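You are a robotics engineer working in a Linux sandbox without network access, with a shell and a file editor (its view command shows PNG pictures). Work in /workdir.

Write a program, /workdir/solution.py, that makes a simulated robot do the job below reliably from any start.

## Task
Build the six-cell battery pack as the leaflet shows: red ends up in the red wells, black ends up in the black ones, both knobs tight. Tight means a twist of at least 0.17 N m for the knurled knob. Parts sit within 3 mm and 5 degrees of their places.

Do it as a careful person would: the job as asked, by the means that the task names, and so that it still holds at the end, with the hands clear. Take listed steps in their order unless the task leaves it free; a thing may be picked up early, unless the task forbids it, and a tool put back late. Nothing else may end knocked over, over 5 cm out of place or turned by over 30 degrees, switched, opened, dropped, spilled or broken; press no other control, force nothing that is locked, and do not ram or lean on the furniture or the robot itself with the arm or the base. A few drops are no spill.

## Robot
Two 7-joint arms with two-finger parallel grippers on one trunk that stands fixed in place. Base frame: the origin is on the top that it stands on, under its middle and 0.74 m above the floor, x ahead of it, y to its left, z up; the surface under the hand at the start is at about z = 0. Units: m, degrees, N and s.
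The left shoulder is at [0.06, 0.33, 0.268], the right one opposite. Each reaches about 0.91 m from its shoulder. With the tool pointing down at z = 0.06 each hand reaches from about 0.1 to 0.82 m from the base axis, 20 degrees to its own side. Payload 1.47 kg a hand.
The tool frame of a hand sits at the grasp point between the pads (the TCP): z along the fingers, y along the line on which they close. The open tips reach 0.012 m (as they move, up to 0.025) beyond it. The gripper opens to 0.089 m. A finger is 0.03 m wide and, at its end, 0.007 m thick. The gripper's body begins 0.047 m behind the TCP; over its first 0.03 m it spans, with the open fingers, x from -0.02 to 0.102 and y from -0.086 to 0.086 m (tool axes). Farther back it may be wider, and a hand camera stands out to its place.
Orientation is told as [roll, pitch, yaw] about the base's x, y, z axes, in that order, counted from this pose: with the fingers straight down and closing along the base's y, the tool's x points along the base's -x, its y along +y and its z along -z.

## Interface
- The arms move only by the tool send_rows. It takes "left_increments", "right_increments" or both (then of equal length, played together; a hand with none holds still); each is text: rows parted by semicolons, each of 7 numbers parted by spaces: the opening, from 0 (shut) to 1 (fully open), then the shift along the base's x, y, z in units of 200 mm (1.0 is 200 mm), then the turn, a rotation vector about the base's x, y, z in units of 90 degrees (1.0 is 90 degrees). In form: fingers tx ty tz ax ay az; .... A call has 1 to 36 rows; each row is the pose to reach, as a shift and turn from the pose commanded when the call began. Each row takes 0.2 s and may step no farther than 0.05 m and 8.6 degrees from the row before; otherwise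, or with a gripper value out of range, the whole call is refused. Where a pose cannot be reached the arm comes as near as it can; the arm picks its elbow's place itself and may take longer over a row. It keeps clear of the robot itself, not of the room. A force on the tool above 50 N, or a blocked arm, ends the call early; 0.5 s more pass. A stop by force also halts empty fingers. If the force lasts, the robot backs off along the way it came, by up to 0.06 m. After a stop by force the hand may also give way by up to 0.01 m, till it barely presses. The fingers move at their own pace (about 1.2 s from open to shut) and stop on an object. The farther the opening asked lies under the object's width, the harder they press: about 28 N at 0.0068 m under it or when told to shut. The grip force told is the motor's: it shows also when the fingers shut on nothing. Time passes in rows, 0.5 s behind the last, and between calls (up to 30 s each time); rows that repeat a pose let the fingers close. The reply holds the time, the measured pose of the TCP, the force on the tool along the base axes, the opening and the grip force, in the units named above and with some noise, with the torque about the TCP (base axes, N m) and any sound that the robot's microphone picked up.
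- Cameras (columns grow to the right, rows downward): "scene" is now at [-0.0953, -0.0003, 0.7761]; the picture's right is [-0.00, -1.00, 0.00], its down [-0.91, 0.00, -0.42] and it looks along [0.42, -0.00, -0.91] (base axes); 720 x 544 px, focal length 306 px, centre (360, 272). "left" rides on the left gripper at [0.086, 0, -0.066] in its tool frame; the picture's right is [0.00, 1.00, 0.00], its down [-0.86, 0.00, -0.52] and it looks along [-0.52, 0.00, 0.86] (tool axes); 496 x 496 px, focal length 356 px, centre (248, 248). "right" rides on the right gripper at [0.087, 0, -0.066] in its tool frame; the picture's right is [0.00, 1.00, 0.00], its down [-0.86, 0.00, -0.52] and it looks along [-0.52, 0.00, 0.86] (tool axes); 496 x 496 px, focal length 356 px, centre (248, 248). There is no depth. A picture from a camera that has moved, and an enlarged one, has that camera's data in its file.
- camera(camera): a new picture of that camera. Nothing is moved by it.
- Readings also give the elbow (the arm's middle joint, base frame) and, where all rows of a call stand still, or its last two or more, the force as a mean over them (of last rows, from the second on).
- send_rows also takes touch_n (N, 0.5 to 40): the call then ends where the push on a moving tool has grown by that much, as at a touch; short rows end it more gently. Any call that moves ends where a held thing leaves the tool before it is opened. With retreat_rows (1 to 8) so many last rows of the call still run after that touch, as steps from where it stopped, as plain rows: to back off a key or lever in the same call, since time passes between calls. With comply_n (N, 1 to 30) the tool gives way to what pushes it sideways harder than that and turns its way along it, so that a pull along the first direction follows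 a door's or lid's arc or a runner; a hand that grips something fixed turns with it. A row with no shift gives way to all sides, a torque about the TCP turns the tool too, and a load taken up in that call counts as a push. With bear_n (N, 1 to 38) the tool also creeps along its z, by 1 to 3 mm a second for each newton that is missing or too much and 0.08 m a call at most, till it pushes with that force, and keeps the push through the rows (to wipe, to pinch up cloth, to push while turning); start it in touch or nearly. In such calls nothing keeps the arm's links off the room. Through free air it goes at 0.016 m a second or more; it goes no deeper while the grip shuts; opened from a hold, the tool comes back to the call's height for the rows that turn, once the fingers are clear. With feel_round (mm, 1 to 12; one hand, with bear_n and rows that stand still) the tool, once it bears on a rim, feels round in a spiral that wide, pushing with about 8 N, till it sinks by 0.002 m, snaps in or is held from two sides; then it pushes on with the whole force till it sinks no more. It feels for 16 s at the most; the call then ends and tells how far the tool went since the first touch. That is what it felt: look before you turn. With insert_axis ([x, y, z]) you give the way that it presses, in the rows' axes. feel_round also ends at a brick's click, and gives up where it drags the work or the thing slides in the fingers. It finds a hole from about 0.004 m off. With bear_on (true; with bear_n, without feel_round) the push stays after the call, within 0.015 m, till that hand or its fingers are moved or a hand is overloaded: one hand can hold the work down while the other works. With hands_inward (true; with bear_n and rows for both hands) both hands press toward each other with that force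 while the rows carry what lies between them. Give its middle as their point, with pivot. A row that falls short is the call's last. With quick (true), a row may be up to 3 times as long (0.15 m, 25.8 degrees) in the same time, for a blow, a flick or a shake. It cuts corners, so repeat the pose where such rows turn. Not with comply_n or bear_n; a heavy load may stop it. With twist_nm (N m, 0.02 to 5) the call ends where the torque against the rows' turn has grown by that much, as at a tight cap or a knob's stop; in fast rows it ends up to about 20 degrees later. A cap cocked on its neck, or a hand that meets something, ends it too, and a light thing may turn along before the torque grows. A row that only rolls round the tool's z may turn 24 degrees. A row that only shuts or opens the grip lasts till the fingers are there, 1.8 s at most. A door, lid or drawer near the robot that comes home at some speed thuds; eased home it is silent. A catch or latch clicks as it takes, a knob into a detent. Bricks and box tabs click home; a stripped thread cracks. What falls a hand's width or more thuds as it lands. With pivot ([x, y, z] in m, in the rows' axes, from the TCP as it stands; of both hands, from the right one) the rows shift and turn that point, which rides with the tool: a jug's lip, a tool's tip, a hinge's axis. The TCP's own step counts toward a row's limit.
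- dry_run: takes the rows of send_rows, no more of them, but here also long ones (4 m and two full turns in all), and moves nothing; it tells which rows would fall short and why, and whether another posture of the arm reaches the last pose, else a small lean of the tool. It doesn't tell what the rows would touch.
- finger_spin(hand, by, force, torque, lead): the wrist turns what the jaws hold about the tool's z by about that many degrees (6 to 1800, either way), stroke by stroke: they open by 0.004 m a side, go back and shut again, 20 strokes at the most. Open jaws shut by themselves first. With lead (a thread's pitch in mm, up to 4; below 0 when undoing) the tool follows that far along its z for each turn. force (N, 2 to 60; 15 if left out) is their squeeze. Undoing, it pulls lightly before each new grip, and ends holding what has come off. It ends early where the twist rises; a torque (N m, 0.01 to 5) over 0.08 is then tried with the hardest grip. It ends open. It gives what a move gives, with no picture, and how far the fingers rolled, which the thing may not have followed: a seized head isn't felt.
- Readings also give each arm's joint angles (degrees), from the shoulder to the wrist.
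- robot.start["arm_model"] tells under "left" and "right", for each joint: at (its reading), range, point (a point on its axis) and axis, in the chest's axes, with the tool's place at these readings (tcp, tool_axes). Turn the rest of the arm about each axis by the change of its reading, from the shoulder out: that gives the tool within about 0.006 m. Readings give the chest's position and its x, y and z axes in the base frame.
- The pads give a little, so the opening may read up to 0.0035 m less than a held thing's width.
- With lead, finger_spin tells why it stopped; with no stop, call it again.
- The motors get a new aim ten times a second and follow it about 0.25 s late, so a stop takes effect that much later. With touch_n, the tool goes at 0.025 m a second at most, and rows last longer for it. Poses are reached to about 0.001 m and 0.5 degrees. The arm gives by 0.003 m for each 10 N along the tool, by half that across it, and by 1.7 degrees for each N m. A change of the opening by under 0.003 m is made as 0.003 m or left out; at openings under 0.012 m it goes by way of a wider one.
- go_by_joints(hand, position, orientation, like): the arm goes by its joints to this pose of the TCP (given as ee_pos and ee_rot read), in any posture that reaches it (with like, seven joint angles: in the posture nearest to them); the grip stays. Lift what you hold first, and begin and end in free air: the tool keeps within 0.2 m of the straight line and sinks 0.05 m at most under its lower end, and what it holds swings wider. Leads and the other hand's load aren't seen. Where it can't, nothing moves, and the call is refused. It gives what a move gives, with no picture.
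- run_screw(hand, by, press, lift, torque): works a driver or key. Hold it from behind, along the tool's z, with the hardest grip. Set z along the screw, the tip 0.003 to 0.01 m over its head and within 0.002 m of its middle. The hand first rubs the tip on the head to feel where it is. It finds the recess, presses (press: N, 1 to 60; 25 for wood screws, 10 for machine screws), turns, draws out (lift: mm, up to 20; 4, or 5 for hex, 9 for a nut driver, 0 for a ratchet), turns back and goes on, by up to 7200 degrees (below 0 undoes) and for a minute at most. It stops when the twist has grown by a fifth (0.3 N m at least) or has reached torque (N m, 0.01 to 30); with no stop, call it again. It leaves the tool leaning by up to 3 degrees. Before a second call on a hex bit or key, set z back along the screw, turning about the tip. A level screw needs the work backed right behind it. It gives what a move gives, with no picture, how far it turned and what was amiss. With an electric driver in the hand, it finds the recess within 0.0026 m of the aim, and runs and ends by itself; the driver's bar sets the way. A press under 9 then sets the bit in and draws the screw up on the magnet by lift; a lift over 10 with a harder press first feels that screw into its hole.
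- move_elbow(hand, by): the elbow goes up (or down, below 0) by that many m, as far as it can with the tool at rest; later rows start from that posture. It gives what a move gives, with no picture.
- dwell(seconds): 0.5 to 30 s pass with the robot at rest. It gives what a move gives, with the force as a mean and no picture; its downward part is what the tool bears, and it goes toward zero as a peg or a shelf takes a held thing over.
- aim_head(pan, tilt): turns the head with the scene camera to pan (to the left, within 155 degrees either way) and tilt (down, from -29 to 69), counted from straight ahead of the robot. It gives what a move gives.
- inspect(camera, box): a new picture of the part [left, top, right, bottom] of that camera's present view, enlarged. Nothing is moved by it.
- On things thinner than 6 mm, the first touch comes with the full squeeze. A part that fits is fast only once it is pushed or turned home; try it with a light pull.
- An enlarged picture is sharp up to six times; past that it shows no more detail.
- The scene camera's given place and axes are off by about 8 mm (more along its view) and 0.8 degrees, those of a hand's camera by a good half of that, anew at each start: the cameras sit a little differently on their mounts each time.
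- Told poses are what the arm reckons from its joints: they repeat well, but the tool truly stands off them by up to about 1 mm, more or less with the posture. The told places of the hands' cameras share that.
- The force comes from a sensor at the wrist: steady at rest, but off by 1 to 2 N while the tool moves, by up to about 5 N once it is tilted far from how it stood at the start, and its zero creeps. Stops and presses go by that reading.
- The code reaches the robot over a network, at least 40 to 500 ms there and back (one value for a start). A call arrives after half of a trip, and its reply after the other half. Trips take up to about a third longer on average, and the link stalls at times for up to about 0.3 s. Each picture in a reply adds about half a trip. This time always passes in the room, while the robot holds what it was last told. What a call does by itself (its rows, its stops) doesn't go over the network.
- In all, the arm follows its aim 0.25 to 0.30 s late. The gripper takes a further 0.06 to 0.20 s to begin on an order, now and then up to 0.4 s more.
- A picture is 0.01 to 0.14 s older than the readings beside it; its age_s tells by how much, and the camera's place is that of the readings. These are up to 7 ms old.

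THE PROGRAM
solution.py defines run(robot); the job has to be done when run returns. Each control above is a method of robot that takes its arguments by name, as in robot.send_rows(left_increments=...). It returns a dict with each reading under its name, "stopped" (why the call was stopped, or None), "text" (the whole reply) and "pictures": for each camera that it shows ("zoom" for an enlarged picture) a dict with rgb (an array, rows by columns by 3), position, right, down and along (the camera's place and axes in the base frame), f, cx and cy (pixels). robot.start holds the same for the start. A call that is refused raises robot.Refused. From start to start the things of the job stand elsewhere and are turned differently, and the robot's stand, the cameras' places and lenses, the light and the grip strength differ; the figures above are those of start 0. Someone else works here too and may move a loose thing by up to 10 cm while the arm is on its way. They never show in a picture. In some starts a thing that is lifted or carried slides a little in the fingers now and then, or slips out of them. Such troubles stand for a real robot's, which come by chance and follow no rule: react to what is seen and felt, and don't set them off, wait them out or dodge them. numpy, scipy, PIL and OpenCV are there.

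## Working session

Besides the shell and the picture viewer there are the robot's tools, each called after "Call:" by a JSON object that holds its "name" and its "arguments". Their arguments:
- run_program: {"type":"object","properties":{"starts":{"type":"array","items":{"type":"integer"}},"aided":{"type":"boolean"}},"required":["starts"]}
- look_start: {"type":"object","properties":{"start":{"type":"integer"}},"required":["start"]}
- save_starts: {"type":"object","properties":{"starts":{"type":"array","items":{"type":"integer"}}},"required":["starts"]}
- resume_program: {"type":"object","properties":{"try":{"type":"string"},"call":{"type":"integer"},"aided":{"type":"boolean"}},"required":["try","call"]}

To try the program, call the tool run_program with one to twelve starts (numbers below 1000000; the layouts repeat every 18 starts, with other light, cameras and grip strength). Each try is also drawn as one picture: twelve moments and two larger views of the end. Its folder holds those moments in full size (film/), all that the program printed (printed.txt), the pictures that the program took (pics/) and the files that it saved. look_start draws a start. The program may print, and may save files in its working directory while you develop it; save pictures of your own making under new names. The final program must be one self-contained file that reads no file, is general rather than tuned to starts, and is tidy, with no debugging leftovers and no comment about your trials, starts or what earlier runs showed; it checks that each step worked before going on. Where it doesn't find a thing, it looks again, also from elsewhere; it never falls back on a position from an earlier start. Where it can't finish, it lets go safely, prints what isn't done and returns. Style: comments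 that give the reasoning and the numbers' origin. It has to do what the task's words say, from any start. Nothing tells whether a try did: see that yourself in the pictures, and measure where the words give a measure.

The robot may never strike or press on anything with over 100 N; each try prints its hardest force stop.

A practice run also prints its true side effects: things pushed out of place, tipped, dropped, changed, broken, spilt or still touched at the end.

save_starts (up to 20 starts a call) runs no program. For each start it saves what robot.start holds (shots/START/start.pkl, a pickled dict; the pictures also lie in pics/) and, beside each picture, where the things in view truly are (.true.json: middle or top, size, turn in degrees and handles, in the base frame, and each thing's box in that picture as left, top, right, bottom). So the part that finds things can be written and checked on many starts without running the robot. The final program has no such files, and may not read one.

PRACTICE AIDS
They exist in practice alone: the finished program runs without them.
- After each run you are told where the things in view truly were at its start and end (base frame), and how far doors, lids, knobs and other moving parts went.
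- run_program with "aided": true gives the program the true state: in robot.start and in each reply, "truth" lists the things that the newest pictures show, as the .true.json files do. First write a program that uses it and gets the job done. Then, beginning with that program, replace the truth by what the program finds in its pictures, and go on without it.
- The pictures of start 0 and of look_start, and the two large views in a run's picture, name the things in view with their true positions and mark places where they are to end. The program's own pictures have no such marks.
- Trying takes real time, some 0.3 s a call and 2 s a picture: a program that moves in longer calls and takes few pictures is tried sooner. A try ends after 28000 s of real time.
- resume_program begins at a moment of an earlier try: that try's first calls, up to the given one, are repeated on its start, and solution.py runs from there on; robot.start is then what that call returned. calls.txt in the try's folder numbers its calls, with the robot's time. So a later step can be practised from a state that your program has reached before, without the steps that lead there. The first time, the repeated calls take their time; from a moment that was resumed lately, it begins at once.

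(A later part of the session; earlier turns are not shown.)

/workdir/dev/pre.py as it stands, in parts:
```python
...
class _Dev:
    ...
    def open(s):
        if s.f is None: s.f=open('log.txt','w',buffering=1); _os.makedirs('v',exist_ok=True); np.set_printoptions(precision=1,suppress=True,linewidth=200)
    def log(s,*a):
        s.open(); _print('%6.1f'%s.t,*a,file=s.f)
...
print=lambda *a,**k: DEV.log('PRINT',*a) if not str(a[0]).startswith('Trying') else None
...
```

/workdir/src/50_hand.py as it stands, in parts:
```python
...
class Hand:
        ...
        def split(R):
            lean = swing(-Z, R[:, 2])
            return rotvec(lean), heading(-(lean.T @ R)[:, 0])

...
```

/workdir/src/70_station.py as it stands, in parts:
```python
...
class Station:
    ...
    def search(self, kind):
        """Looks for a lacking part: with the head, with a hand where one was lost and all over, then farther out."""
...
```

```bash
cd /workdir && python3 - <<'EOF'
import glob,re
import numpy as np
for f in sorted(glob.glob('runs/0[2-4]*/log.txt')):
    L=[l for l in open(f)]
    rows=[]
    for l in L:
        m=re.search(r'\.(\d+) ([lr]) (\w+) x\d+ .*?\((-?[\d.]+) (-?[\d.]+) (-?[\d.]+)\|y(-?[\d.]+) t([\d.]+)\).* q \[([^\]]*)\]',l)
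        if m: rows.append((int(m[1]),m[2],m[3],[float(m[k]) for k in range(4,9)],np.array(m[9].split(),int)))
    flip=[r for r in rows if r[4][5]<0]
    far=[r for r in rows if abs(r[4][2])>110]
    gb=[r for i,r in enumerate(rows[:-1]) if r[2]=='go_by_joints' and rows[i+1][2]=='go_by_joints' and rows[i+1][1]==r[1]]
    ref=sum('go_by_joints was refused' in l for l in L)
    if flip or gb or ref or far: print(f[5:-8],'flip',len(flip),flip[0][0] if flip else '', 'q3far',len(far),far[0][0] if far else '','chain',len(gb),gb[0][0] if gb else '','refused',ref)
EOF
```

```text
020_start27 flip 0  q3far 3 29 chain 0  refused 0
020_start38 flip 0  q3far 5 586 chain 0  refused 0
020_start39 flip 0  q3far 14 502 chain 0  refused 0
020_start43 flip 0  q3far 14 127 chain 0  refused 0
020_start46 flip 0  q3far 7 344 chain 0  refused 0
020_start48 flip 0  q3far 4 14 chain 0  refused 0
020_start51 flip 0  q3far 15 14 chain 0  refused 0
020_start58 flip 0  q3far 11 159 chain 0  refused 0
020_start61 flip 0  q3far 16 121 chain 0  refused 0
020_start63 flip 0  q3far 6 432 chain 0  refused 0
021_start25 flip 0  q3far 6 152 chain 0  refused 0
021_start39 flip 0  q3far 19 139 chain 0  refused 0
021_start45 flip 0  q3far 8 489 chain 0  refused 0
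021_start57 flip 0  q3far 22 515 chain 0  refused 0
021_start61 flip 1 116 q3far 10 106 chain 0  refused 0
021_start64 flip 0  q3far 32 341 chain 0  refused 0
021_start66 flip 0  q3far 20 113 chain 0  refused 0
021_start67 flip 0  q3far 13 339 chain 0  refused 0
021_start81 flip 0  q3far 20 100 chain 0  refused 0
022_start0 flip 1 22 q3far 0  chain 8 5 refused 4
023_start64 flip 0  q3far 3 172 chain 0  refused 0
023_start65 flip 0  q3far 35 551 chain 0  refused 0
023_start69 flip 0  q3far 13 601 chain 0  refused 0
023_start70 flip 0  q3far 26 343 chain 0  refused 0
023_start72 flip 0  q3far 8 102 chain 0  refused 0
023_start73 flip 0  q3far 42 376 chain 0  refused 0
023_start74 flip 0  q3far 12 695 chain 0  refused 0
025_start72 flip 110 176 q3far 21 104 chain 0  refused 22
025_start74 flip 0  q3far 13 215 chain 0  refused 0
025_start76 flip 4 429 q3far 13 302 chain 0  refused 0
025_start78 flip 4 1513 q3far 3 129 chain 0  refused 0
025_start79 flip 1 158 q3far 0  chain 0  refused 0
025_start82 flip 0  q3far 58 191 chain 0  refused 0
025_start83 flip 0  q3far 5 65 chain 0  refused 0
025_start84 flip 0  q3far 3 488 chain 0  refused 0
025_start85 flip 0  q3far 32 289 chain 0  refused 0
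026_start72 flip 1 1 q3far 0  chain 0  refused 1
028_start72 flip 4 1 q3far 0  chain 8 1 refused 6
029_start72 flip 15 1 q3far 0  chain 14 1 refused 3
030_start72 flip 3 1 q3far 0  chain 21 1 refused 0
031_start72 flip 7 1 q3far 3 5 chain 6 1 refused 1
032_start72 flip 2 1 q3far 2 1 chain 0  refused 0
033_start72 flip 9 1 q3far 0  chain 23 1 refused 0
034_start76 flip 3 76 q3far 0  chain 0  refused 0
035_start76 flip 0  q3far 7 26 chain 0  refused 0
036_start86 flip 3 20 q3far 3 20 chain 0  refused 0
037_start88 flip 0  q3far 69 511 chain 0  refused 0
037_start89 flip 0  q3far 27 1229 chain 0  refused 0
037_start90 flip 0  q3far 24 273 chain 0  refused 0
037_start91 flip 0  q3far 45 544 chain 0  refused 0
037_start92 flip 0  q3far 14 770 chain 0  refused 0
037_start96 flip 0  q3far 15 144 chain 0  refused 0
037_start97 flip 0  q3far 31 163 chain 0  refused 0
037_start98 flip 0  q3far 8 668 chain 0  refused 0
039_start101 flip 0  q3far 46 79 chain 0  refused 0
039_start102 flip 0  q3far 10 1 chain 0  refused 0
039_start103 flip 0  q3far 57 110 chain 0  refused 0
039_start104 flip 0  q3far 24 521 chain 0  refused 0
039_start107 flip 0  q3far 25 375 chain 0  refused 0
039_start109 flip 0  q3far 6 88 chain 0  refused 0
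039_start99 flip 9 775 q3far 0  chain 0  refused 0
040_start100 flip 0  q3far 94 489 chain 0  refused 0
040_start114 flip 0  q3far 24 611 chain 0  refused 0
040_start115 flip 0  q3far 30 168 chain 0  refused 0
040_start118 flip 0  q3far 36 676 chain 0  refused 0
040_start119 flip 6 639 q3far 44 483 chain 0  refused 0
041_start100 flip 0  q3far 30 456 chain 0  refused 0
041_start125 flip 0  q3far 53 79 chain 0  refused 0
041_start126 flip 0  q3far 46 494 chain 0  refused 0
041_start129 flip 0  q3far 16 656 chain 0  refused 0
041_start132 flip 0  q3far 23 579 chain 0  refused 0
044_start137 flip 0  q3far 8 72 chain 0  refused 0
045_start145 flip 0  q3far 38 94 chain 0  refused 0
045_start147 flip 0  q3far 24 688 chain 0  refused 0
045_start150 flip 0  q3far 27 524 chain 0  refused 0
045_start151 flip 0  q3far 36 170 chain 21 193 refused 1
045_start152 flip 0  q3far 6 696 chain 0  refused 0
045_start155 flip 2 1228 q3far 46 78 chain 0  refused 0
045_start156 flip 0  q3far 47 234 chain 0  refused 0
```

```bash
cd /workdir; ls; cat src/50_hand.py
```

```text
__pycache__
build.py
dev
pics
runs
shots
solution.py
src
start0
# ---------------------------------------------------------------- driving the robot

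CRUISE = 0.16  # TCP height at which the finger tips pass 10 mm over the finished pack


class Trouble(Exception):
    """A step did not work; the job goes on from a fresh look."""


class OutOfReach(Trouble):
    """An arm did not get to a pose from the posture that it was in."""


class NotFound(Trouble):
    """A part was looked for all over the table in vain."""


def zoom_box(view, point, span):
    """A box in the view round a point, `span` metres across there (pictures are sharp up to six times)."""
    aspect = view.size / view.size.min()
    half = np.clip(view.per_mm(point) * span / MM, view.size.min() / 6, view.size.min()) * aspect / 2
    middle = np.clip(view.project(point) + 0.5, half, view.size - half)
    return [int(round(v)) for v in (*(middle - half), *(middle + half))]


class Hand:
    """One arm. Its poses are counted as its camera tells them, so that what it sees and where it goes agree."""

    def __init__(self, robot, side, readings):
        self.robot, self.side, self.readings = robot, side, readings
        start = robot.start
        axes = Rotation.from_matrix(np.array(start["chest axes"]).T).as_matrix()
        self.chain = Chain(start["arm_model"][side], pose(axes, start["chest position"]))
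        self.out = np.sign(self.chain.shoulder[1])  # +1 for the left arm
        self.mount, self.bias, self.white = np.eye(4), np.zeros(3), np.zeros(2)
        self.asked = OPEN
        self.load = None  # a Part whose pose is in the tool's axes
        self.width = 0.0  # of the load, between the pads
        self.missed = []  # poses that the arm turned out not to reach
        self.tried = []   # poses used since a part last went in: what failed once may well fail in the same way again
        self.wide = View(start["pictures"][side])
        self.note_offset(self.wide)
        # Out to the side with the upper arm plumb: it hides nothing from the head and leaves the other arm room.
        self.rest = pose(upright(45 * self.out), self.chain.shoulder * [1, 1, 0] + [0.22, 0.4 * self.out, 0.3])

    def read(self, name):
        return self.readings[f"{self.side}_{name}"]

    def read_pose(self):
        return pose(Rotation.from_euler("xyz", self.read("ee_rot"), degrees=True).as_matrix() @ DOWN,
                    self.read("ee_pos"))

    def note_offset(self, view):
        view.tool = view.told @ inv(CAMERA)
        read = self.read_pose()
        self.offset = np.concatenate([view.tool[:3, 3] - read[:3, 3], rotvec(view.tool[:3, :3] @ read[:3, :3].T)])

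    @property
    def pose(self):
        return nudged(self.read_pose(), self.offset)

    @property
    def opening(self):
        return self.read("opening")

    @property
    def force(self):
        return np.array(self.readings.get(f"{self.side}_mean force", self.read("ft_force")), float)

    def holds(self):
        """Whether the part that was taken is still between the pads, which give by up to 3.5 mm."""
        return self.load is not None and self.opening > self.width - 4.5 * MM

    def call(self, control, **arguments):
        try:
            reply = getattr(self.robot, control)(**arguments)
        except self.robot.Refused as refusal:
            raise Trouble(f"{control} was refused: {refusal}") from refusal
        if f"{self.side}_ee_pos" in reply:
            self.readings.update(reply)
        DEV.call(self, control, arguments, reply)  # DEV
        return reply

    def rows(self, poses):
        """The arm takes its aims in whole millimetres and half degrees, so whole steps of these land nearest."""
        now, last, rows = self.pose, np.zeros(3), []
        for T in poses:
            spin = np.degrees(rotvec(T[:3, :3] @ now[:3, :3].T))
            last = min((spin, spin - 360 * unit(spin)), key=lambda v: np.linalg.norm(v - last))
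            rows.append((self.asked / OPEN, *np.round((T[:3, 3] - now[:3, 3]) / MM) / 200, *np.round(2 * last) / 180))
        return {f"{self.side}_increments": ";".join(" ".join(f"{v:.6f}" for v in row) for row in rows)}

    def play(self, poses, goal=None, **options):
        """Goes through the poses, a row each, on the way to the goal; returns why the move stopped early, or None."""
        poses = list(poses)
        while poses:
            # A row is a turn from the call's start; past half a circle that is a poor way to tell a lean.
            now = self.pose
            n = next((i for i, T in enumerate(poses[:36]) if apart(T, now)[1] > 170), 36)
            reply = self.call("send_rows", **self.rows(poses[:n]), **options)
            if any("out of reach" in key or "leant on" in key for key in reply):
                self.missed.append(poses[-1] if goal is None else goal)
                raise OutOfReach(f"the {self.side} arm did not get freely to a pose")
            if reply["stopped"]:
                return reply["stopped"]
            poses = poses[n:]
        return None

    def cruise(self, poses, goal, **options):
        """Like play, for long ways: eight rows at a time, before which the elbow is put back on top."""
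        for first in range(0, len(poses), 8):
            self.raise_elbow()
            stop = self.play(poses[first:first + 8], goal, **options)
            if stop:
                return stop
        return None

    def line(self, goal, speed=0.15, **options):
        """A straight move; rows last 0.2 s and may turn 8.6 degrees."""
        now = self.pose
        step = np.concatenate([goal[:3, 3] - now[:3, 3], rotvec(goal[:3, :3] @ now[:3, :3].T)])
        distance, degrees = apart(goal, now)
        n = int(np.ceil(max(distance / (0.2 * speed), degrees / 7, 1)))
        return self.play([nudged(now, step * k / n) for k in range(1, n + 1)] + [goal], **options)

    def go(self, goal, speed=0.15):
        """A straight move that should meet nothing."""
        stop = self.line(goal, speed)
        if stop:
            raise Trouble(f"the {self.side} arm was stopped: {stop}")

    def settle(self, goal, point=(0, 0, 0), speed=0.05):
        """Goes to the pose, till that point (tool axes) is as near to its place as the arm's steps allow."""
        for again in range(3):
            now = self.pose
            turned = again < 2 and np.degrees(np.abs(rotvec(goal[:3, :3] @ now[:3, :3].T))).max() > 0.35
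            R = (goal if turned else now)[:3, :3]
            aim = pose(R, apply(goal, point) - R @ point)
            if not turned and (np.abs(aim[:3, 3] - now[:3, 3]) < np.array([0.6 + 0.1 * again] * 2 + [1]) * MM).all():
                break
            self.go(aim, speed)

    def shift(self, by, speed=0.04):
        self.go(shifted(self.pose, by), speed)

    def feel(self, by, speed, push=3):
        """A straight move that ends at a touch of so many newtons; returns whether it did."""
        stop = self.line(shifted(self.pose, by), speed, touch_n=push)
        if stop and "as much as was asked" not in stop:
            raise Trouble(f"the {self.side} arm was stopped: {stop}")
        return bool(stop)

    def fingers(self, opening):
        self.asked = float(np.clip(opening, 0, OPEN))
        self.play([self.pose] * 3)

    @property
    def askew(self):
        """How far the upper arm or the forearm has rolled from the elbow-up posture that the plans count on."""
        return np.abs(self.chain.solve(self.pose)[0][0] - self.read("joint angles"))[[2, 4]].max()

    @property
    def sag(self):
        """How much lower the forearm lies than in the elbow-up posture."""
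        planned, actual = self.chain.forearm(np.array([self.chain.solve(self.pose)[0][0], self.read("joint angles")]))
        return (planned - actual)[:, 2].max()

    def raise_elbow(self):
        """The upper arm rolls bit by bit as the wrist winds; past 55 degrees the elbow would soon swing out."""
        limit, before = 55, np.inf
        while limit < abs(self.read("joint angles")[2]) < before - 4:
            limit, before = 30, abs(self.read("joint angles")[2])
            self.call("move_elbow", hand=self.side, by=0.3)

    def take_posture(self, q):
        R, p = (value[0] for value in self.chain.forward(q[None])[:2])
        self.call("go_by_joints", hand=self.side, position=p.tolist(), like=q.tolist(),
                  orientation=Rotation.from_matrix(R @ DOWN).as_euler("xyz", degrees=True).tolist())

    def go_to_rest(self):
        """Has the arm rise and go to the rest pose by its joints, which unwinds it."""
        with contextlib.suppress(OutOfReach):
            self.rise(self.rest[2, 3] - 5 * MM)
        rest = self.chain.solve(self.rest)[0][0]
        with contextlib.suppress(Trouble):
            return self.take_posture(rest)
        # A flipped wrist swings the tool wider than one call may. Level the forearm, swing it out along the table,
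        # away from the wall behind the leaflets, and turn the wrist back there, 30 degrees at a time.
        aside = np.array([80 * np.sign(rest[0]), 15, 0, 75, *rest[4:]])
        for joints in ([1, 3], [0, 2], [5], [4], [6]):
            for _ in range(9):
                q = np.array(self.read("joint angles"))
                to_go = np.abs(aside - q)[joints].max()
                if to_go > 10:
                    q[joints] += (aside - q)[joints] * min(1, 30 / to_go)
                    self.take_posture(q)
        return self.take_posture(rest)

    def rise(self, height):
        if self.pose[2, 3] < height:
            self.raise_elbow()
            self.shift((height - self.pose[2, 3]) * Z, 0.1)

    def reaches(self, poses):
        """Asks the robot whether the arm gets to these poses in turn."""
        return "every row is in reach" in self.call("dry_run", **self.rows(poses))["text"]

    def strain(self, poses, world):
        """A cost for each pose, from nearness to the joints' limits and to things; infinite if it cannot be taken."""
        q, room = self.chain.solve(poses)
        arm = self.chain.forearm(q)
        other_arm = pillar(np.eye(4), self.chain.shoulder * [1, -1, 1] / MM, 90, 0, 700)
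        things = [thing for thing in world.solids() if thing not in world.feet] + [other_arm]
        gap = np.min([thing.distance(arm).min(1) for thing in things], 0) - FOREARM
        # The arm chooses its own elbow, which shifts the last joint by some tens of degrees, for better or worse.
        last = (self.chain.range[6, 1] - np.abs(q[:, 6])) / 3
        across = np.maximum(0, -self.out * poses[:, 1, 3])
        across += 3 * np.maximum(0, across - 0.15)  # farther over, the forearm comes near the other arm
        misses = alike(poses, self.missed)
        cost = 8 / np.maximum(np.minimum(room, last), 0.6) + 0.01 / (np.abs(gap) + 0.005) + 8 * across
        cost += 10 * misses + 2 * alike(poses, self.tried)
        return np.where((room > 5) & (gap > 0) & (misses < 2), cost, np.inf), q

    def look(self, point=None, span=0.1):
        """A picture of the hand's camera, enlarged round the point if one is given."""
        if point is None:
            picture = self.call("camera", camera=self.side)["pictures"][self.side]
        else:
            self.wide.pose = self.pose @ CAMERA @ self.mount
            box = zoom_box(self.wide, point, span)
            picture = self.call("inspect", camera=self.side, box=box)["pictures"]["zoom"]
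        view = View(picture, self.mount, self.bias, self.white)
        self.note_offset(view)
        view.fingers = [(piece, view.tool, 0.8 * MM) for piece in finger_shape(self.opening)]
        if self.load:
            view.held = [(piece, view.tool @ self.load.pose, 0.8 * MM) for piece in self.load.kind.shape
                         if piece.planes is not None]
        DEV.view(self.side, view)  # DEV
        return view

    def route(self, start, joints, goal, height):
        """Poses up to that height, across, and down to the goal, winding the wrist the way its joints allow."""
        first, last = self.chain.solve([start, goal])[0]
        first[6] = joints[6] + wrap(first[6] - joints[6])

        def split(R):
            lean = swing(-Z, R[:, 2])
            return rotvec(lean), heading(-(lean.T @ R)[:, 0])

        by_joints = self.chain.forward(np.linspace(first, last, 24))[0]
        yaws = np.unwrap([split(R)[1] for R in by_joints], period=360)
        (lean0, yaw0), (lean1, yaw1) = split(start[:3, :3]), split(goal[:3, :3])
        winding = yaws[-1] - yaws[0]
        winding += wrap(yaw1 - yaw0 - winding)
        a, b = (np.append(T[:2, 3], max(T[2, 3], height)) for T in (start, goal))
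        degrees = np.hypot(winding, np.degrees(np.linalg.norm(lean1 - lean0)))
        # The elbow folds up at about 0.2 m from the shoulder: swing round it rather than cut across.
        hub, shares = self.chain.shoulder[:2], np.linspace(0, 1, 101)
        path = a + (b - a) * shares[:, None]
        radii = np.linalg.norm(path[:, :2] - hub, axis=1, keepdims=True)
        widening = np.linalg.norm(b - a) + degrees / 500
        least = np.minimum(radii[0] + widening * shares, radii[-1] + widening * shares[::-1]).clip(0, 0.28)
        path[:, :2] = hub + unit(path[:, :2] - hub) * np.maximum(radii, least[:, None])
        # Rows of 30 mm and 7 degrees at the most.
        rows = np.append(0, np.cumsum(np.maximum(np.linalg.norm(np.diff(path, axis=0), axis=1) / 0.03, degrees / 700)))
        across = []
        for f in np.interp(np.linspace(0, rows[-1], int(rows[-1]) + 2)[1:], rows, shares):
            lean = Rotation.from_rotvec(lean0 + (lean1 - lean0) * f).as_matrix()
            across.append(pose(lean @ turn(Z, yaw0 + winding * f) @ DOWN, [np.interp(f, shares, p) for p in path.T]))

        def climb(T, z0, z1):
            steps = int(np.ceil(abs(z1 - z0) / 0.025 - 1e-6))
            return [pose(T[:3, :3], (*T[:2, 3], z)) for z in np.linspace(z0, z1, steps + 1)[1:]]

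        # Rows cut corners, so each corner's pose is given twice.
        up, down = climb(start, start[2, 3], a[2]), climb(goal, b[2], goal[2, 3])
        return up + up[-1:], across + across[-1:], down + down[-1:]
```

```bash
cd /workdir; cat src/20_chain.py; sed -n 170,240p runs/045_start151/log.txt | cut -c1-220
```

```text
# ---------------------------------------------------------------- arm kinematics

class Chain:
    """One arm's joints, from robot.start["arm_model"]; used to judge poses before they are tried."""

    def __init__(self, model, chest):
        self.at = np.array(model["at"], float)
        self.range = np.array(model["range"], float)
        self.points = apply(chest, model["point"])
        self.axes = unit(np.array(model["axis"]) @ chest[:3, :3].T)
        axes = Rotation.from_matrix(np.array(model["tool_axes"]).T).as_matrix()
        self.tool = chest @ pose(axes, model["tcp"])
        self.shoulder = self.points[0]
        self.sense = np.sign(self.axes[0, 2])  # the left arm counts its roll joints the other way

    def forward(self, q):
        """For n sets of joint angles: the tool's axes and place, and each joint's point and axis."""
        n = len(q)
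        R, t = np.tile(np.eye(3), (n, 1, 1)), np.zeros((n, 3))
        points, axes = np.zeros((n, 7, 3)), np.zeros((n, 7, 3))
        for j, (p, w) in enumerate(zip(self.points, self.axes)):
            points[:, j], axes[:, j] = R @ p + t, R @ w
            K = np.cross(np.eye(3), w)
            a = np.radians(q[:, j] - self.at[j])[:, None, None]
            R = R @ (np.eye(3) + np.sin(a) * K + (1 - np.cos(a)) * K @ K)
            t = points[:, j] - R @ p
        return R @ self.tool[:3, :3], R @ self.tool[:3, 3] + t, points, axes

    def solve(self, poses):
        """Elbow-up joint angles (joint 3 at zero) for the poses, and the room left to the first six joints' limits."""
        poses = np.asarray(poses).reshape(-1, 4, 4)
        goal_R, goal_p = poses[:, :3, :3], poses[:, :3, 3]
        out = goal_p - 0.25 * goal_R[:, :, 2] - self.shoulder
        q = np.tile([0.0, -10, 0, 125, 0, 65, 0], (len(poses), 1))
        q[:, 0] = self.sense * np.degrees(np.arctan2(out[:, 1], out[:, 0]))
        R, _, _, axes = self.forward(q)
        twist = Rotation.from_matrix(np.swapaxes(R, 1, 2) @ goal_R).as_quat()
        sign = np.sign(np.einsum("ni,ni->n", axes[:, 6], R[:, :, 2]))
        q[:, 6] = wrap(sign * 2 * np.degrees(np.arctan2(twist[:, 2], twist[:, 3])))
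        free = [0, 1, 3, 4, 5, 6]
        for _ in range(24):
            R, p, points, axes = self.forward(q)
            spin = Rotation.from_matrix(goal_R @ np.swapaxes(R, 1, 2)).as_rotvec()
            error = np.hstack([goal_p - p, 0.3 * spin])
            if np.abs(error).max() < 2e-4:
                break
            J = np.concatenate([np.cross(axes, p[:, None] - points), 0.3 * axes], 2)[:, free]
            step = np.linalg.solve(J @ np.swapaxes(J, 1, 2) + 2e-4 * np.eye(6), J @ error[:, :, None])[:, :, 0]
            q[:, free] += np.degrees(step / np.maximum(1, np.abs(step).max(1, keepdims=True) / 0.4))
        q[:, 6] = wrap(q[:, 6])
        room = np.minimum(q - self.range[:, 0], self.range[:, 1] - q)[:, :6].min(1)
        room[np.abs(error).max(1) > 2 * MM] = -180
        return q, room

    def wind(self, last_joint):
        """How far the wrist can still turn the tool clockwise about its z."""
        return self.range[6, 1] - np.sign(self.axes[6] @ self.tool[:3, 2]) * last_joint

    def forearm(self, q):
        """Points along the middle of the forearm and the wrist, for n sets of joint angles."""
        R, p, points, _ = self.forward(q)
        elbow, wrist, flange = points[:, 3], points[:, 5], p - 0.25 * R[:, :, 2]
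        return np.stack([(elbow + wrist) / 2, (elbow + 3 * wrist) / 4, wrist, (wrist + flange) / 2, flange], 1)


 299.4     .152 l send_rows x8  (302.0 188.7 261.6|y-52.0 t179.8) op 88.9 g 0 F [ 0.6 -0.2 -0.4] M [ 2. 10.  1.] q [ -6 -45  28 144  20  78 -42] e0.51 
 301.8     .153 l send_rows x7  (188.5 170.5 288.9|y-90.0 t179.7) op 88.9 g 0 F [ 0.2 -0.2 -0.2] M [2. 3. 1.] q [ 14 -63  21 148  19  93 -65] e0.45 
 301.8     .154 view left
 301.8 examined cell (188.6 315.5 10.1|y179.7 t90.0) 0.92 was (188.3 316.5 10.2|y179.9 t89.6)
 301.8     .155 dry left hand would fall short: row 9, 10, 11 (row 9: the arm would meet the robot's body; short by 0.013 m and 0.0 degrees; no clear posture reaches the last pose from here; it does with the tool turned 
 319.7     .156 l send_rows x8  (336.3 285.4 292.4|y-57.2 t179.7) op 88.9 g 0 F [ 0.4 -0.3 -0.2] M [3. 8. 1.] q [-10 -41  14 140  10  80 -58] e0.52 
 322.3     .157 l send_rows x8  (278.1 505.0 295.4|y-17.3 t179.2) op 88.9 g 0 F [ 0.6  0.1 -0.2] M [-2. 10.  1.] q [-32 -40  -5 141  -3  79 -53] e0.52 
 325.7     .158 l send_rows x8  (275.7 701.6 300.1|y38.1 t179.7) op 88.9 g 0 F [ 0.4  0.2 -0.3] M [-4.  6.  1.] q [-46 -10 -12 115  -2  74 -20] e0.56 
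 327.1     .159 l send_rows x2  (279.4 730.8 300.2|y45.3 t179.6) op 88.9 g 0 F [ 0.2  0.2 -0.4] M [-4.  3.  1.] q [-47  -5 -14 110  -1  74 -15] e0.56 
 327.1     .161 dry right hand would fall short: row 14 (row 14: the arm would meet the other arm; short by 0.027 m and 0.0 degrees; another posture of the arm reaches the last pose)
 327.1     .162 dry left hand would fall short: row 12, 13 (row 12: the arm would meet the robot's body; short by 0.045 m and 0.0 degrees; no clear posture reaches the last pose from here; it does with the tool turned by
 327.1 STAGE cell r c20.3 w21 gap6 at[-4. -0. 26.] lean+59/+0 yaw89 -> (349 -9 t102) lean+47/+0 yaw109
 335.5     .165 r send_rows x8  (280.0 -503.0 257.1|y-12.4 t165.9) op 32.8 g 0 F [ 0.4 -0.1  0.3] M [1. 6. 2.] q [-47 -30   1 139  10  82 -36] e0.55 
 338.1     .166 r send_rows x8  (335.7 -282.3 224.1|y10.6 t154.8) op 32.8 g 0 F [ 0.6  0.  -0.5] M [4. 7. 4.] q [-26 -38  14 152  34  76 -38] e0.53 
 340.8     .167 r send_rows x8  (221.9 -84.7 185.7|y33.3 t142.0) op 32.8 g 0 F [ 0.7 -0.7 -0.8] M [15.  9.  7.] q [  6 -64  31 173  70  68 -44] e0.44 
 343.6     .168 r send_rows x8  (202.6 149.1 144.5|y60.8 t128.5) op 32.8 g 0 F [ 0.9 -0.5 -0.7] M [14.  8. 11.] q [-18 -36  88 145 123  45 -93] e0.51 
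 345.4     .169 r move_elbow x1 {'hand': 'right', 'by': 0.3} (203.0 149.6 144.8|y60.8 t128.5) op 32.8 g 0 F [ 0.4 -0.8 -0.7] M [16.  4.  5.] q [ -30   -5  103  140  127   20 -117] e0.56  right hand out of reach, approach
 347.9     .170 r send_rows x6  (188.8 294.7 118.6|y89.4 t120.0) op 32.8 g 0 F [ 1.1 -1.2 -1. ] M [23.  8. 15.] q [ -49  -42  122  119  142   39 -121] e0.47 
 349.7     .171 r move_elbow x1 {'hand': 'right', 'by': 0.3} (188.7 294.9 119.1|y89.3 t120.0) op 32.8 g 0 F [ 1.1 -0.6 -0.7] M [14.  9. 15.] q [ -73  -29  149  116  144   28 -140] e0.50  right hand out of reach, approach
 353.5     .172 r send_rows x4 {'touch_n': 5} (188.9 294.9 56.7|y89.7 t120.0) op 32.8 g 0 F [ 0.8 -1.  -1.1] M [22.  6. 11.] q [ -72  -38  147  115  150   36 -142] e0.47 
 353.5     .173 view right
 353.5 confirm d[ 0.9 -0.  -0.2] r[-0.5  0.   0. ] 0.74
 355.7     .174 r send_rows x2  (189.2 294.8 57.1|y89.9 t120.7) op 32.8 g 0 F [ 0.6 -0.8 -1. ] M [20.  5.  9.] q [ -72  -38  147  115  149   35 -141] e0.47 
 359.1     .175 r send_rows x12 {'touch_n': 3.5} (189.4 294.7 27.1|y89.9 t120.6) op 32.8 g 0 F [ 0.6 -1.  -0.7] M [16.  5.  9.] q [ -73  -43  148  114  152   38 -143] e0.45 
 361.3     .176 r send_rows x3  (189.4 294.6 27.0|y89.9 t120.6) op 20.8 g 28 F [ 0.6 -1.  -0.6] M [16.  5.  9.] q [ -73  -43  148  114  152   38 -143] e0.45 
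 363.4     .177 r send_rows x5  (189.1 294.4 57.2|y89.9 t120.7) op 20.8 g 27 F [ 0.9 -0.6 -1.6] M [16.  7. 11.] q [ -71  -38  146  115  149   36 -140] e0.47 
 363.4     .178 view right
 363.4 held d[-0.4  0.1  0. ] r[-0.1  0.1  0. ] 0.98 | loose d[-0.5  0.1  0.1] r[-0.1  0.3  0. ] 0.98
 365.6     .179 r move_elbow x1 {'hand': 'right', 'by': 0.3} (189.0 294.8 56.9|y89.8 t120.5) op 20.8 g 28 F [ 1.1 -0.9 -1.7] M [20.  9. 14.] q [ -78  -36  153  115  150   33 -146] e0.48  right hand out of reach, approach
 367.5     .180 r send_rows x8  (189.1 295.2 126.1|y89.9 t120.6) op 20.8 g 28 F [ 0.8 -0.8 -2. ] M [23.  7. 10.] q [ -70  -29  145  116  141   28 -136] e0.50  right hand out of reach, approached as far as the arm can: ro
 367.5 TROUBLE the right arm did not get freely to a pose
 369.1     .181 r move_elbow x1 {'hand': 'right', 'by': 0.3} (188.8 295.2 125.6|y89.8 t120.6) op 20.8 g 28 F [ 1.3 -0.6 -1.5] M [15. 11. 17.] q [ -83  -26  160  115  143   24 -143] e0.51  right hand out of reach, approac
 370.3     .182 r send_rows x6  (189.1 295.1 126.4|y89.9 t120.6) op 20.8 g 28 F [ 1.1 -0.6 -1.5] M [14.  9. 14.] q [ -83  -26  160  115  143   24 -143] e0.51  right hand out of reach, approached as far as the arm can: ro
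 371.7     .183 r move_elbow x1 {'hand': 'right', 'by': 0.3} (189.1 295.1 126.4|y89.9 t120.6) op 20.8 g 27 F [ 1.1 -0.7 -1.6] M [16.  9. 14.] q [ -83  -26  160  115  143   24 -143] e0.51  right hand out of reach, approac
 372.9     .184 r send_rows x8  (189.1 295.1 126.4|y89.9 t120.6) op 20.8 g 27 F [ 1.1 -0.6 -1.6] M [15.  9. 14.] q [ -83  -26  160  115  143   24 -143] e0.51  right hand out of reach, approached as far as the arm can: ro
 374.2     .185 r move_elbow x1 {'hand': 'right', 'by': 0.3} (189.1 295.1 126.4|y89.9 t120.6) op 20.8 g 27 F [ 1.1 -0.6 -1.5] M [14.  9. 14.] q [ -83  -26  160  115  143   24 -143] e0.51  right hand out of reach, approac
 375.4     .186 r send_rows x10  (189.1 295.1 126.4|y89.9 t120.6) op 20.8 g 28 F [ 1.1 -0.6 -1.5] M [15.  9. 13.] q [ -83  -26  160  115  143   24 -143] e0.51  right hand out of reach, approached as far as the arm can: r
 375.4 TROUBLE go_by_joints was refused: it found no way there; nothing moved
 377.8     .187 r move_elbow x1 {'hand': 'right', 'by': 0.3} (189.1 295.1 126.4|y89.9 t120.6) op 20.8 g 28 F [ 1.1 -0.7 -1.5] M [15.  9. 14.] q [ -83  -26  160  115  143   24 -143] e0.51  right hand out of reach, approac
 379.0     .188 r send_rows x6  (189.1 295.1 126.4|y89.9 t120.6) op 20.8 g 27 F [ 1.  -0.6 -1.6] M [15.  9. 13.] q [ -83  -26  160  115  143   24 -143] e0.51  right hand out of reach, approached as far as the arm can: ro
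 380.4     .189 r move_elbow x1 {'hand': 'right', 'by': 0.3} (189.1 295.1 126.4|y89.9 t120.6) op 20.8 g 28 F [ 1.1 -0.6 -1.6] M [15.  9. 13.] q [ -83  -26  160  115  143   24 -143] e0.51  right hand out of reach, approac
 381.6     .190 r send_rows x8  (189.1 295.1 126.4|y89.9 t120.6) op 20.8 g 28 F [ 1.1 -0.7 -1.6] M [16.  8. 13.] q [ -83  -26  160  115  143   24 -143] e0.51  right hand out of reach, approached as far as the arm can: ro
 383.0     .191 r move_elbow x1 {'hand': 'right', 'by': 0.3} (189.1 295.1 126.4|y89.9 t120.6) op 20.8 g 28 F [ 1.2 -0.6 -1.6] M [15.  9. 15.] q [ -83  -26  160  115  143   24 -143] e0.51  right hand out of reach, approac
 384.2     .192 r send_rows x10  (189.1 295.1 126.4|y89.9 t120.6) op 20.8 g 28 F [ 1.  -0.6 -1.5] M [15.  8. 13.] q [ -83  -26  160  115  143   24 -143] e0.51  right hand out of reach, approached as far as the arm can: r
 387.8     .193 r go_by_joints x1 {'hand': 'right', 'position': [0.19380434623828227, 0.2649655973967996, 0.7532204783510585], 'like': [-82.8, 4.199999999999999, 159.5, 85.50882352941176, 142.9, 24.0, -143.3], 'orientati
 389.2     .194 r go_by_joints x1 {'hand': 'right', 'position': [0.22014922976775847, 0.11064239025839233, 0.9342368303480888], 'like': [-74.5, 15.0, 151.7, 75.0, 142.5, 23.4, -143.9], 'orientation': [176.4328654498357, 
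 391.8     .195 r go_by_joints x1 {'hand': 'right', 'position': [0.5139111792996327, -0.029518290479386672, 0.874047768440151], 'like': [-71.7010101010101, 15.7, 118.5, 74.6, 142.2, 22.3, -145.4], 'orientation': [-174.12
 394.0     .196 r go_by_joints x1 {'hand': 'right', 'position': [0.6843060222669475, -0.3029979857022735, 0.790689641240964], 'like': [-73.28426395939087, 15.9, 88.2, 74.6, 142.4, 22.3, -146.1], 'orientation': [-167.8151
 395.4     .197 r go_by_joints x1 {'hand': 'right', 'position': [0.6651432027125059, -0.5799168278399397, 0.7496461131022903], 'like': [-78.53008849557521, 10.1, 60.400000000000006, 76.9, 140.9, 27.3, -137.9], 'orientati
 397.0     .198 r go_by_joints x1 {'hand': 'right', 'position': [0.6559428884378143, -0.5821650786293235, 0.7583905622258251], 'like': [-79.86711409395973, 8.3, 59.400000000000006, 77.8, 140.0, 29.6, -135.2], 'orientatio
 398.5     .199 r go_by_joints x1 {'hand': 'right', 'position': [0.6429204879813504, -0.5857263127756411, 0.7720682979582332], 'like': [-80.92054794520548, 6.0, 57.599999999999994, 78.2, 139.2, 31.4, -132.4], 'orientatio
 400.0     .200 r go_by_joints x1 {'hand': 'right', 'position': [0.6289220905225501, -0.5947550287348863, 0.7822551184963357], 'like': [-81.74705882352941, 4.1, 55.0, 79.0, 138.7, 34.2, -130.3], 'orientation': [-176.4381
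 402.0     .201 r go_by_joints x1 {'hand': 'right', 'position': [0.6121153585260056, -0.6111331663351756, 0.7915898564668811], 'like': [-81.8957055214724, 2.5, 51.5, 79.2, 137.9, 35.5, -127.8], 'orientation': [-177.76682
 404.0     .202 r go_by_joints x1 {'hand': 'right', 'position': [0.42207873121881256, -0.84014750063153, 0.7834981074586788], 'like': [-81.23333333333333, 2.3, 22.200000000000003, 79.4, 137.9, 35.8, -127.5], 'orientation
 405.8     .203 r go_by_joints x1 {'hand': 'right', 'position': [0.2482445248266809, -0.9300520823415672, 0.7784115170920356], 'like': [-81.41656804733728, 2.4, 3.799999999999997, 79.5, 137.3, 35.8, -127.4], 'orientation
 408.3     .204 r go_by_joints x1 {'hand': 'right', 'position': [0.3021479081769334, -0.8294889184462252, 0.8505107868054351], 'like': [-98.5, 2.2, 21.6, 79.8, 137.3, 65.3, -128.2], 'orientation': [159.82253087502266, 39
 410.1     .205 r go_by_joints x1 {'hand': 'right', 'position': [0.35814935201865833, -0.8293529648732916, 0.7676347484471199], 'like': [-97.0, 2.3, 20.1, 79.7, 107.30000000000001, 65.3, -128.3], 'orientation': [120.1364
 412.0     .206 r go_by_joints x1 {'hand': 'right', 'position': [0.3665726696157523, -0.8420155795443002, 0.6693310595030769], 'like': [-94.9, 2.4, 17.9, 79.5, 77.3, 65.5, -128.2], 'orientation': [80.58909527623224, 38.8
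 413.8     .207 r go_by_joints x1 {'hand': 'right', 'position': [0.324980709923849, -0.8652770534304632, 0.5811550252771559], 'like': [-92.6, 2.4, 15.5, 79.5, 47.400000000000006, 65.4, -128.5], 'orientation': [55.0220021
 415.6     .208 r go_by_joints x1 {'hand': 'right', 'position': [0.24502060973391382, -0.8915760736222859, 0.5272601146596532], 'like': [-90.4, 2.5, 13.2, 79.3, 17.500000000000004, 65.6, -128.4], 'orientation': [36.86611
 417.3     .209 r go_by_joints x1 {'hand': 'right', 'position': [0.1891957823733919, -0.9059777094230446, 0.5179701418092217], 'like': [-88.3, 2.5, 11.1, 79.3, -0.0011598533139896006, 65.5, -128.7], 'orientation': [26.93
 419.2     .210 r go_by_joints x1 {'hand': 'right', 'position': [0.1890628238865001, -0.9060367082585431, 0.5179879659149598], 'like': [-87.0, 2.6, 9.7, 79.1, 0.2, 65.7, -98.9], 'orientation': [32.40598538773198, -4.1545
 421.0     .211 r go_by_joints x1 {'hand': 'right', 'position': [0.18930554621801876, -0.9062339339361232, 0.517553735875303], 'like': [-85.5, 2.8, 8.2, 78.8, 0.2, 66.0, -69.0], 'orientation': [30.48456602332193, 11.6485
 422.8     .212 r go_by_joints x1 {'hand': 'right', 'position': [0.1896055533144901, -0.906491198913098, 0.5180391742032775], 'like': [-84.0, 3.0, 6.7, 78.4, 0.2, 66.3, -39.0], 'orientation': [21.273200312764967, 24.9296
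 424.5     .213 r go_by_joints x1 {'hand': 'right', 'position': [0.1903199395780374, -0.9064455543503279, 0.5188774135165277], 'like': [-82.5, 3.0, 5.2, 78.3, 0.3, 66.3, -16.189258169940615], 'orientation': [9.4097358266
 427.1     .214 r go_by_joints x1 {'hand': 'right', 'position': [0.2803177308831778, -0.7298496693033654, 0.2999476576976485], 'like': [-61.21893827951251, -4.4402753193386335, 0.0, 110.05656658390062, -0.001159853313988
 430.0     .215 r send_rows x8  (311.6 -502.8 261.0|y-0.9 t164.9) op 20.8 g 28 F [-0.2 -0.5 -0.7] M [10. -5.  0.] q [-42 -31  15 140  -7  75 -27] e0.55  stops so far: 5, the hardest at 61 N
 432.8     .216 r send_rows x8  (342.6 -277.9 219.3|y45.1 t149.7) op 20.8 g 28 F [-0.3 -0.7 -0.5] M [12. -6. -2.] q [-22 -16  39 131  -5  88 -29] e0.56  stops so far: 5, the hardest at 61 N
 434.8     .217 r send_rows x1  (343.3 -276.2 220.1|y44.7 t150.1) op 20.8 g 28 F [-0.5 -0.3 -0.7] M [ 7. -8.  1.] q [-22 -16  39 131  -5  88 -29] e0.56  stops so far: 5, the hardest at 61 N
 443.1     .218 r send_rows x36 {'touch_n': 2.5} (342.8 -276.5 184.1|y44.7 t150.1) op 20.8 g 28 F [-0.2 -0.5 -0.5] M [10. -5. -1.] q [-22 -12  40 134  -6  82 -26] e0.56  stops so far: 5, the hardest at 61 N
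 451.3     .219 r send_rows x36 {'touch_n': 2.5} (342.6 -276.0 148.4|y44.7 t150.1) op 20.8 g 28 F [-0.5 -0.1 -0.2] M [  5. -11.   3.] q [-22  -8  41 138  -8  76 -23] e0.56  stops so far: 5, the hardest at 61 N
```

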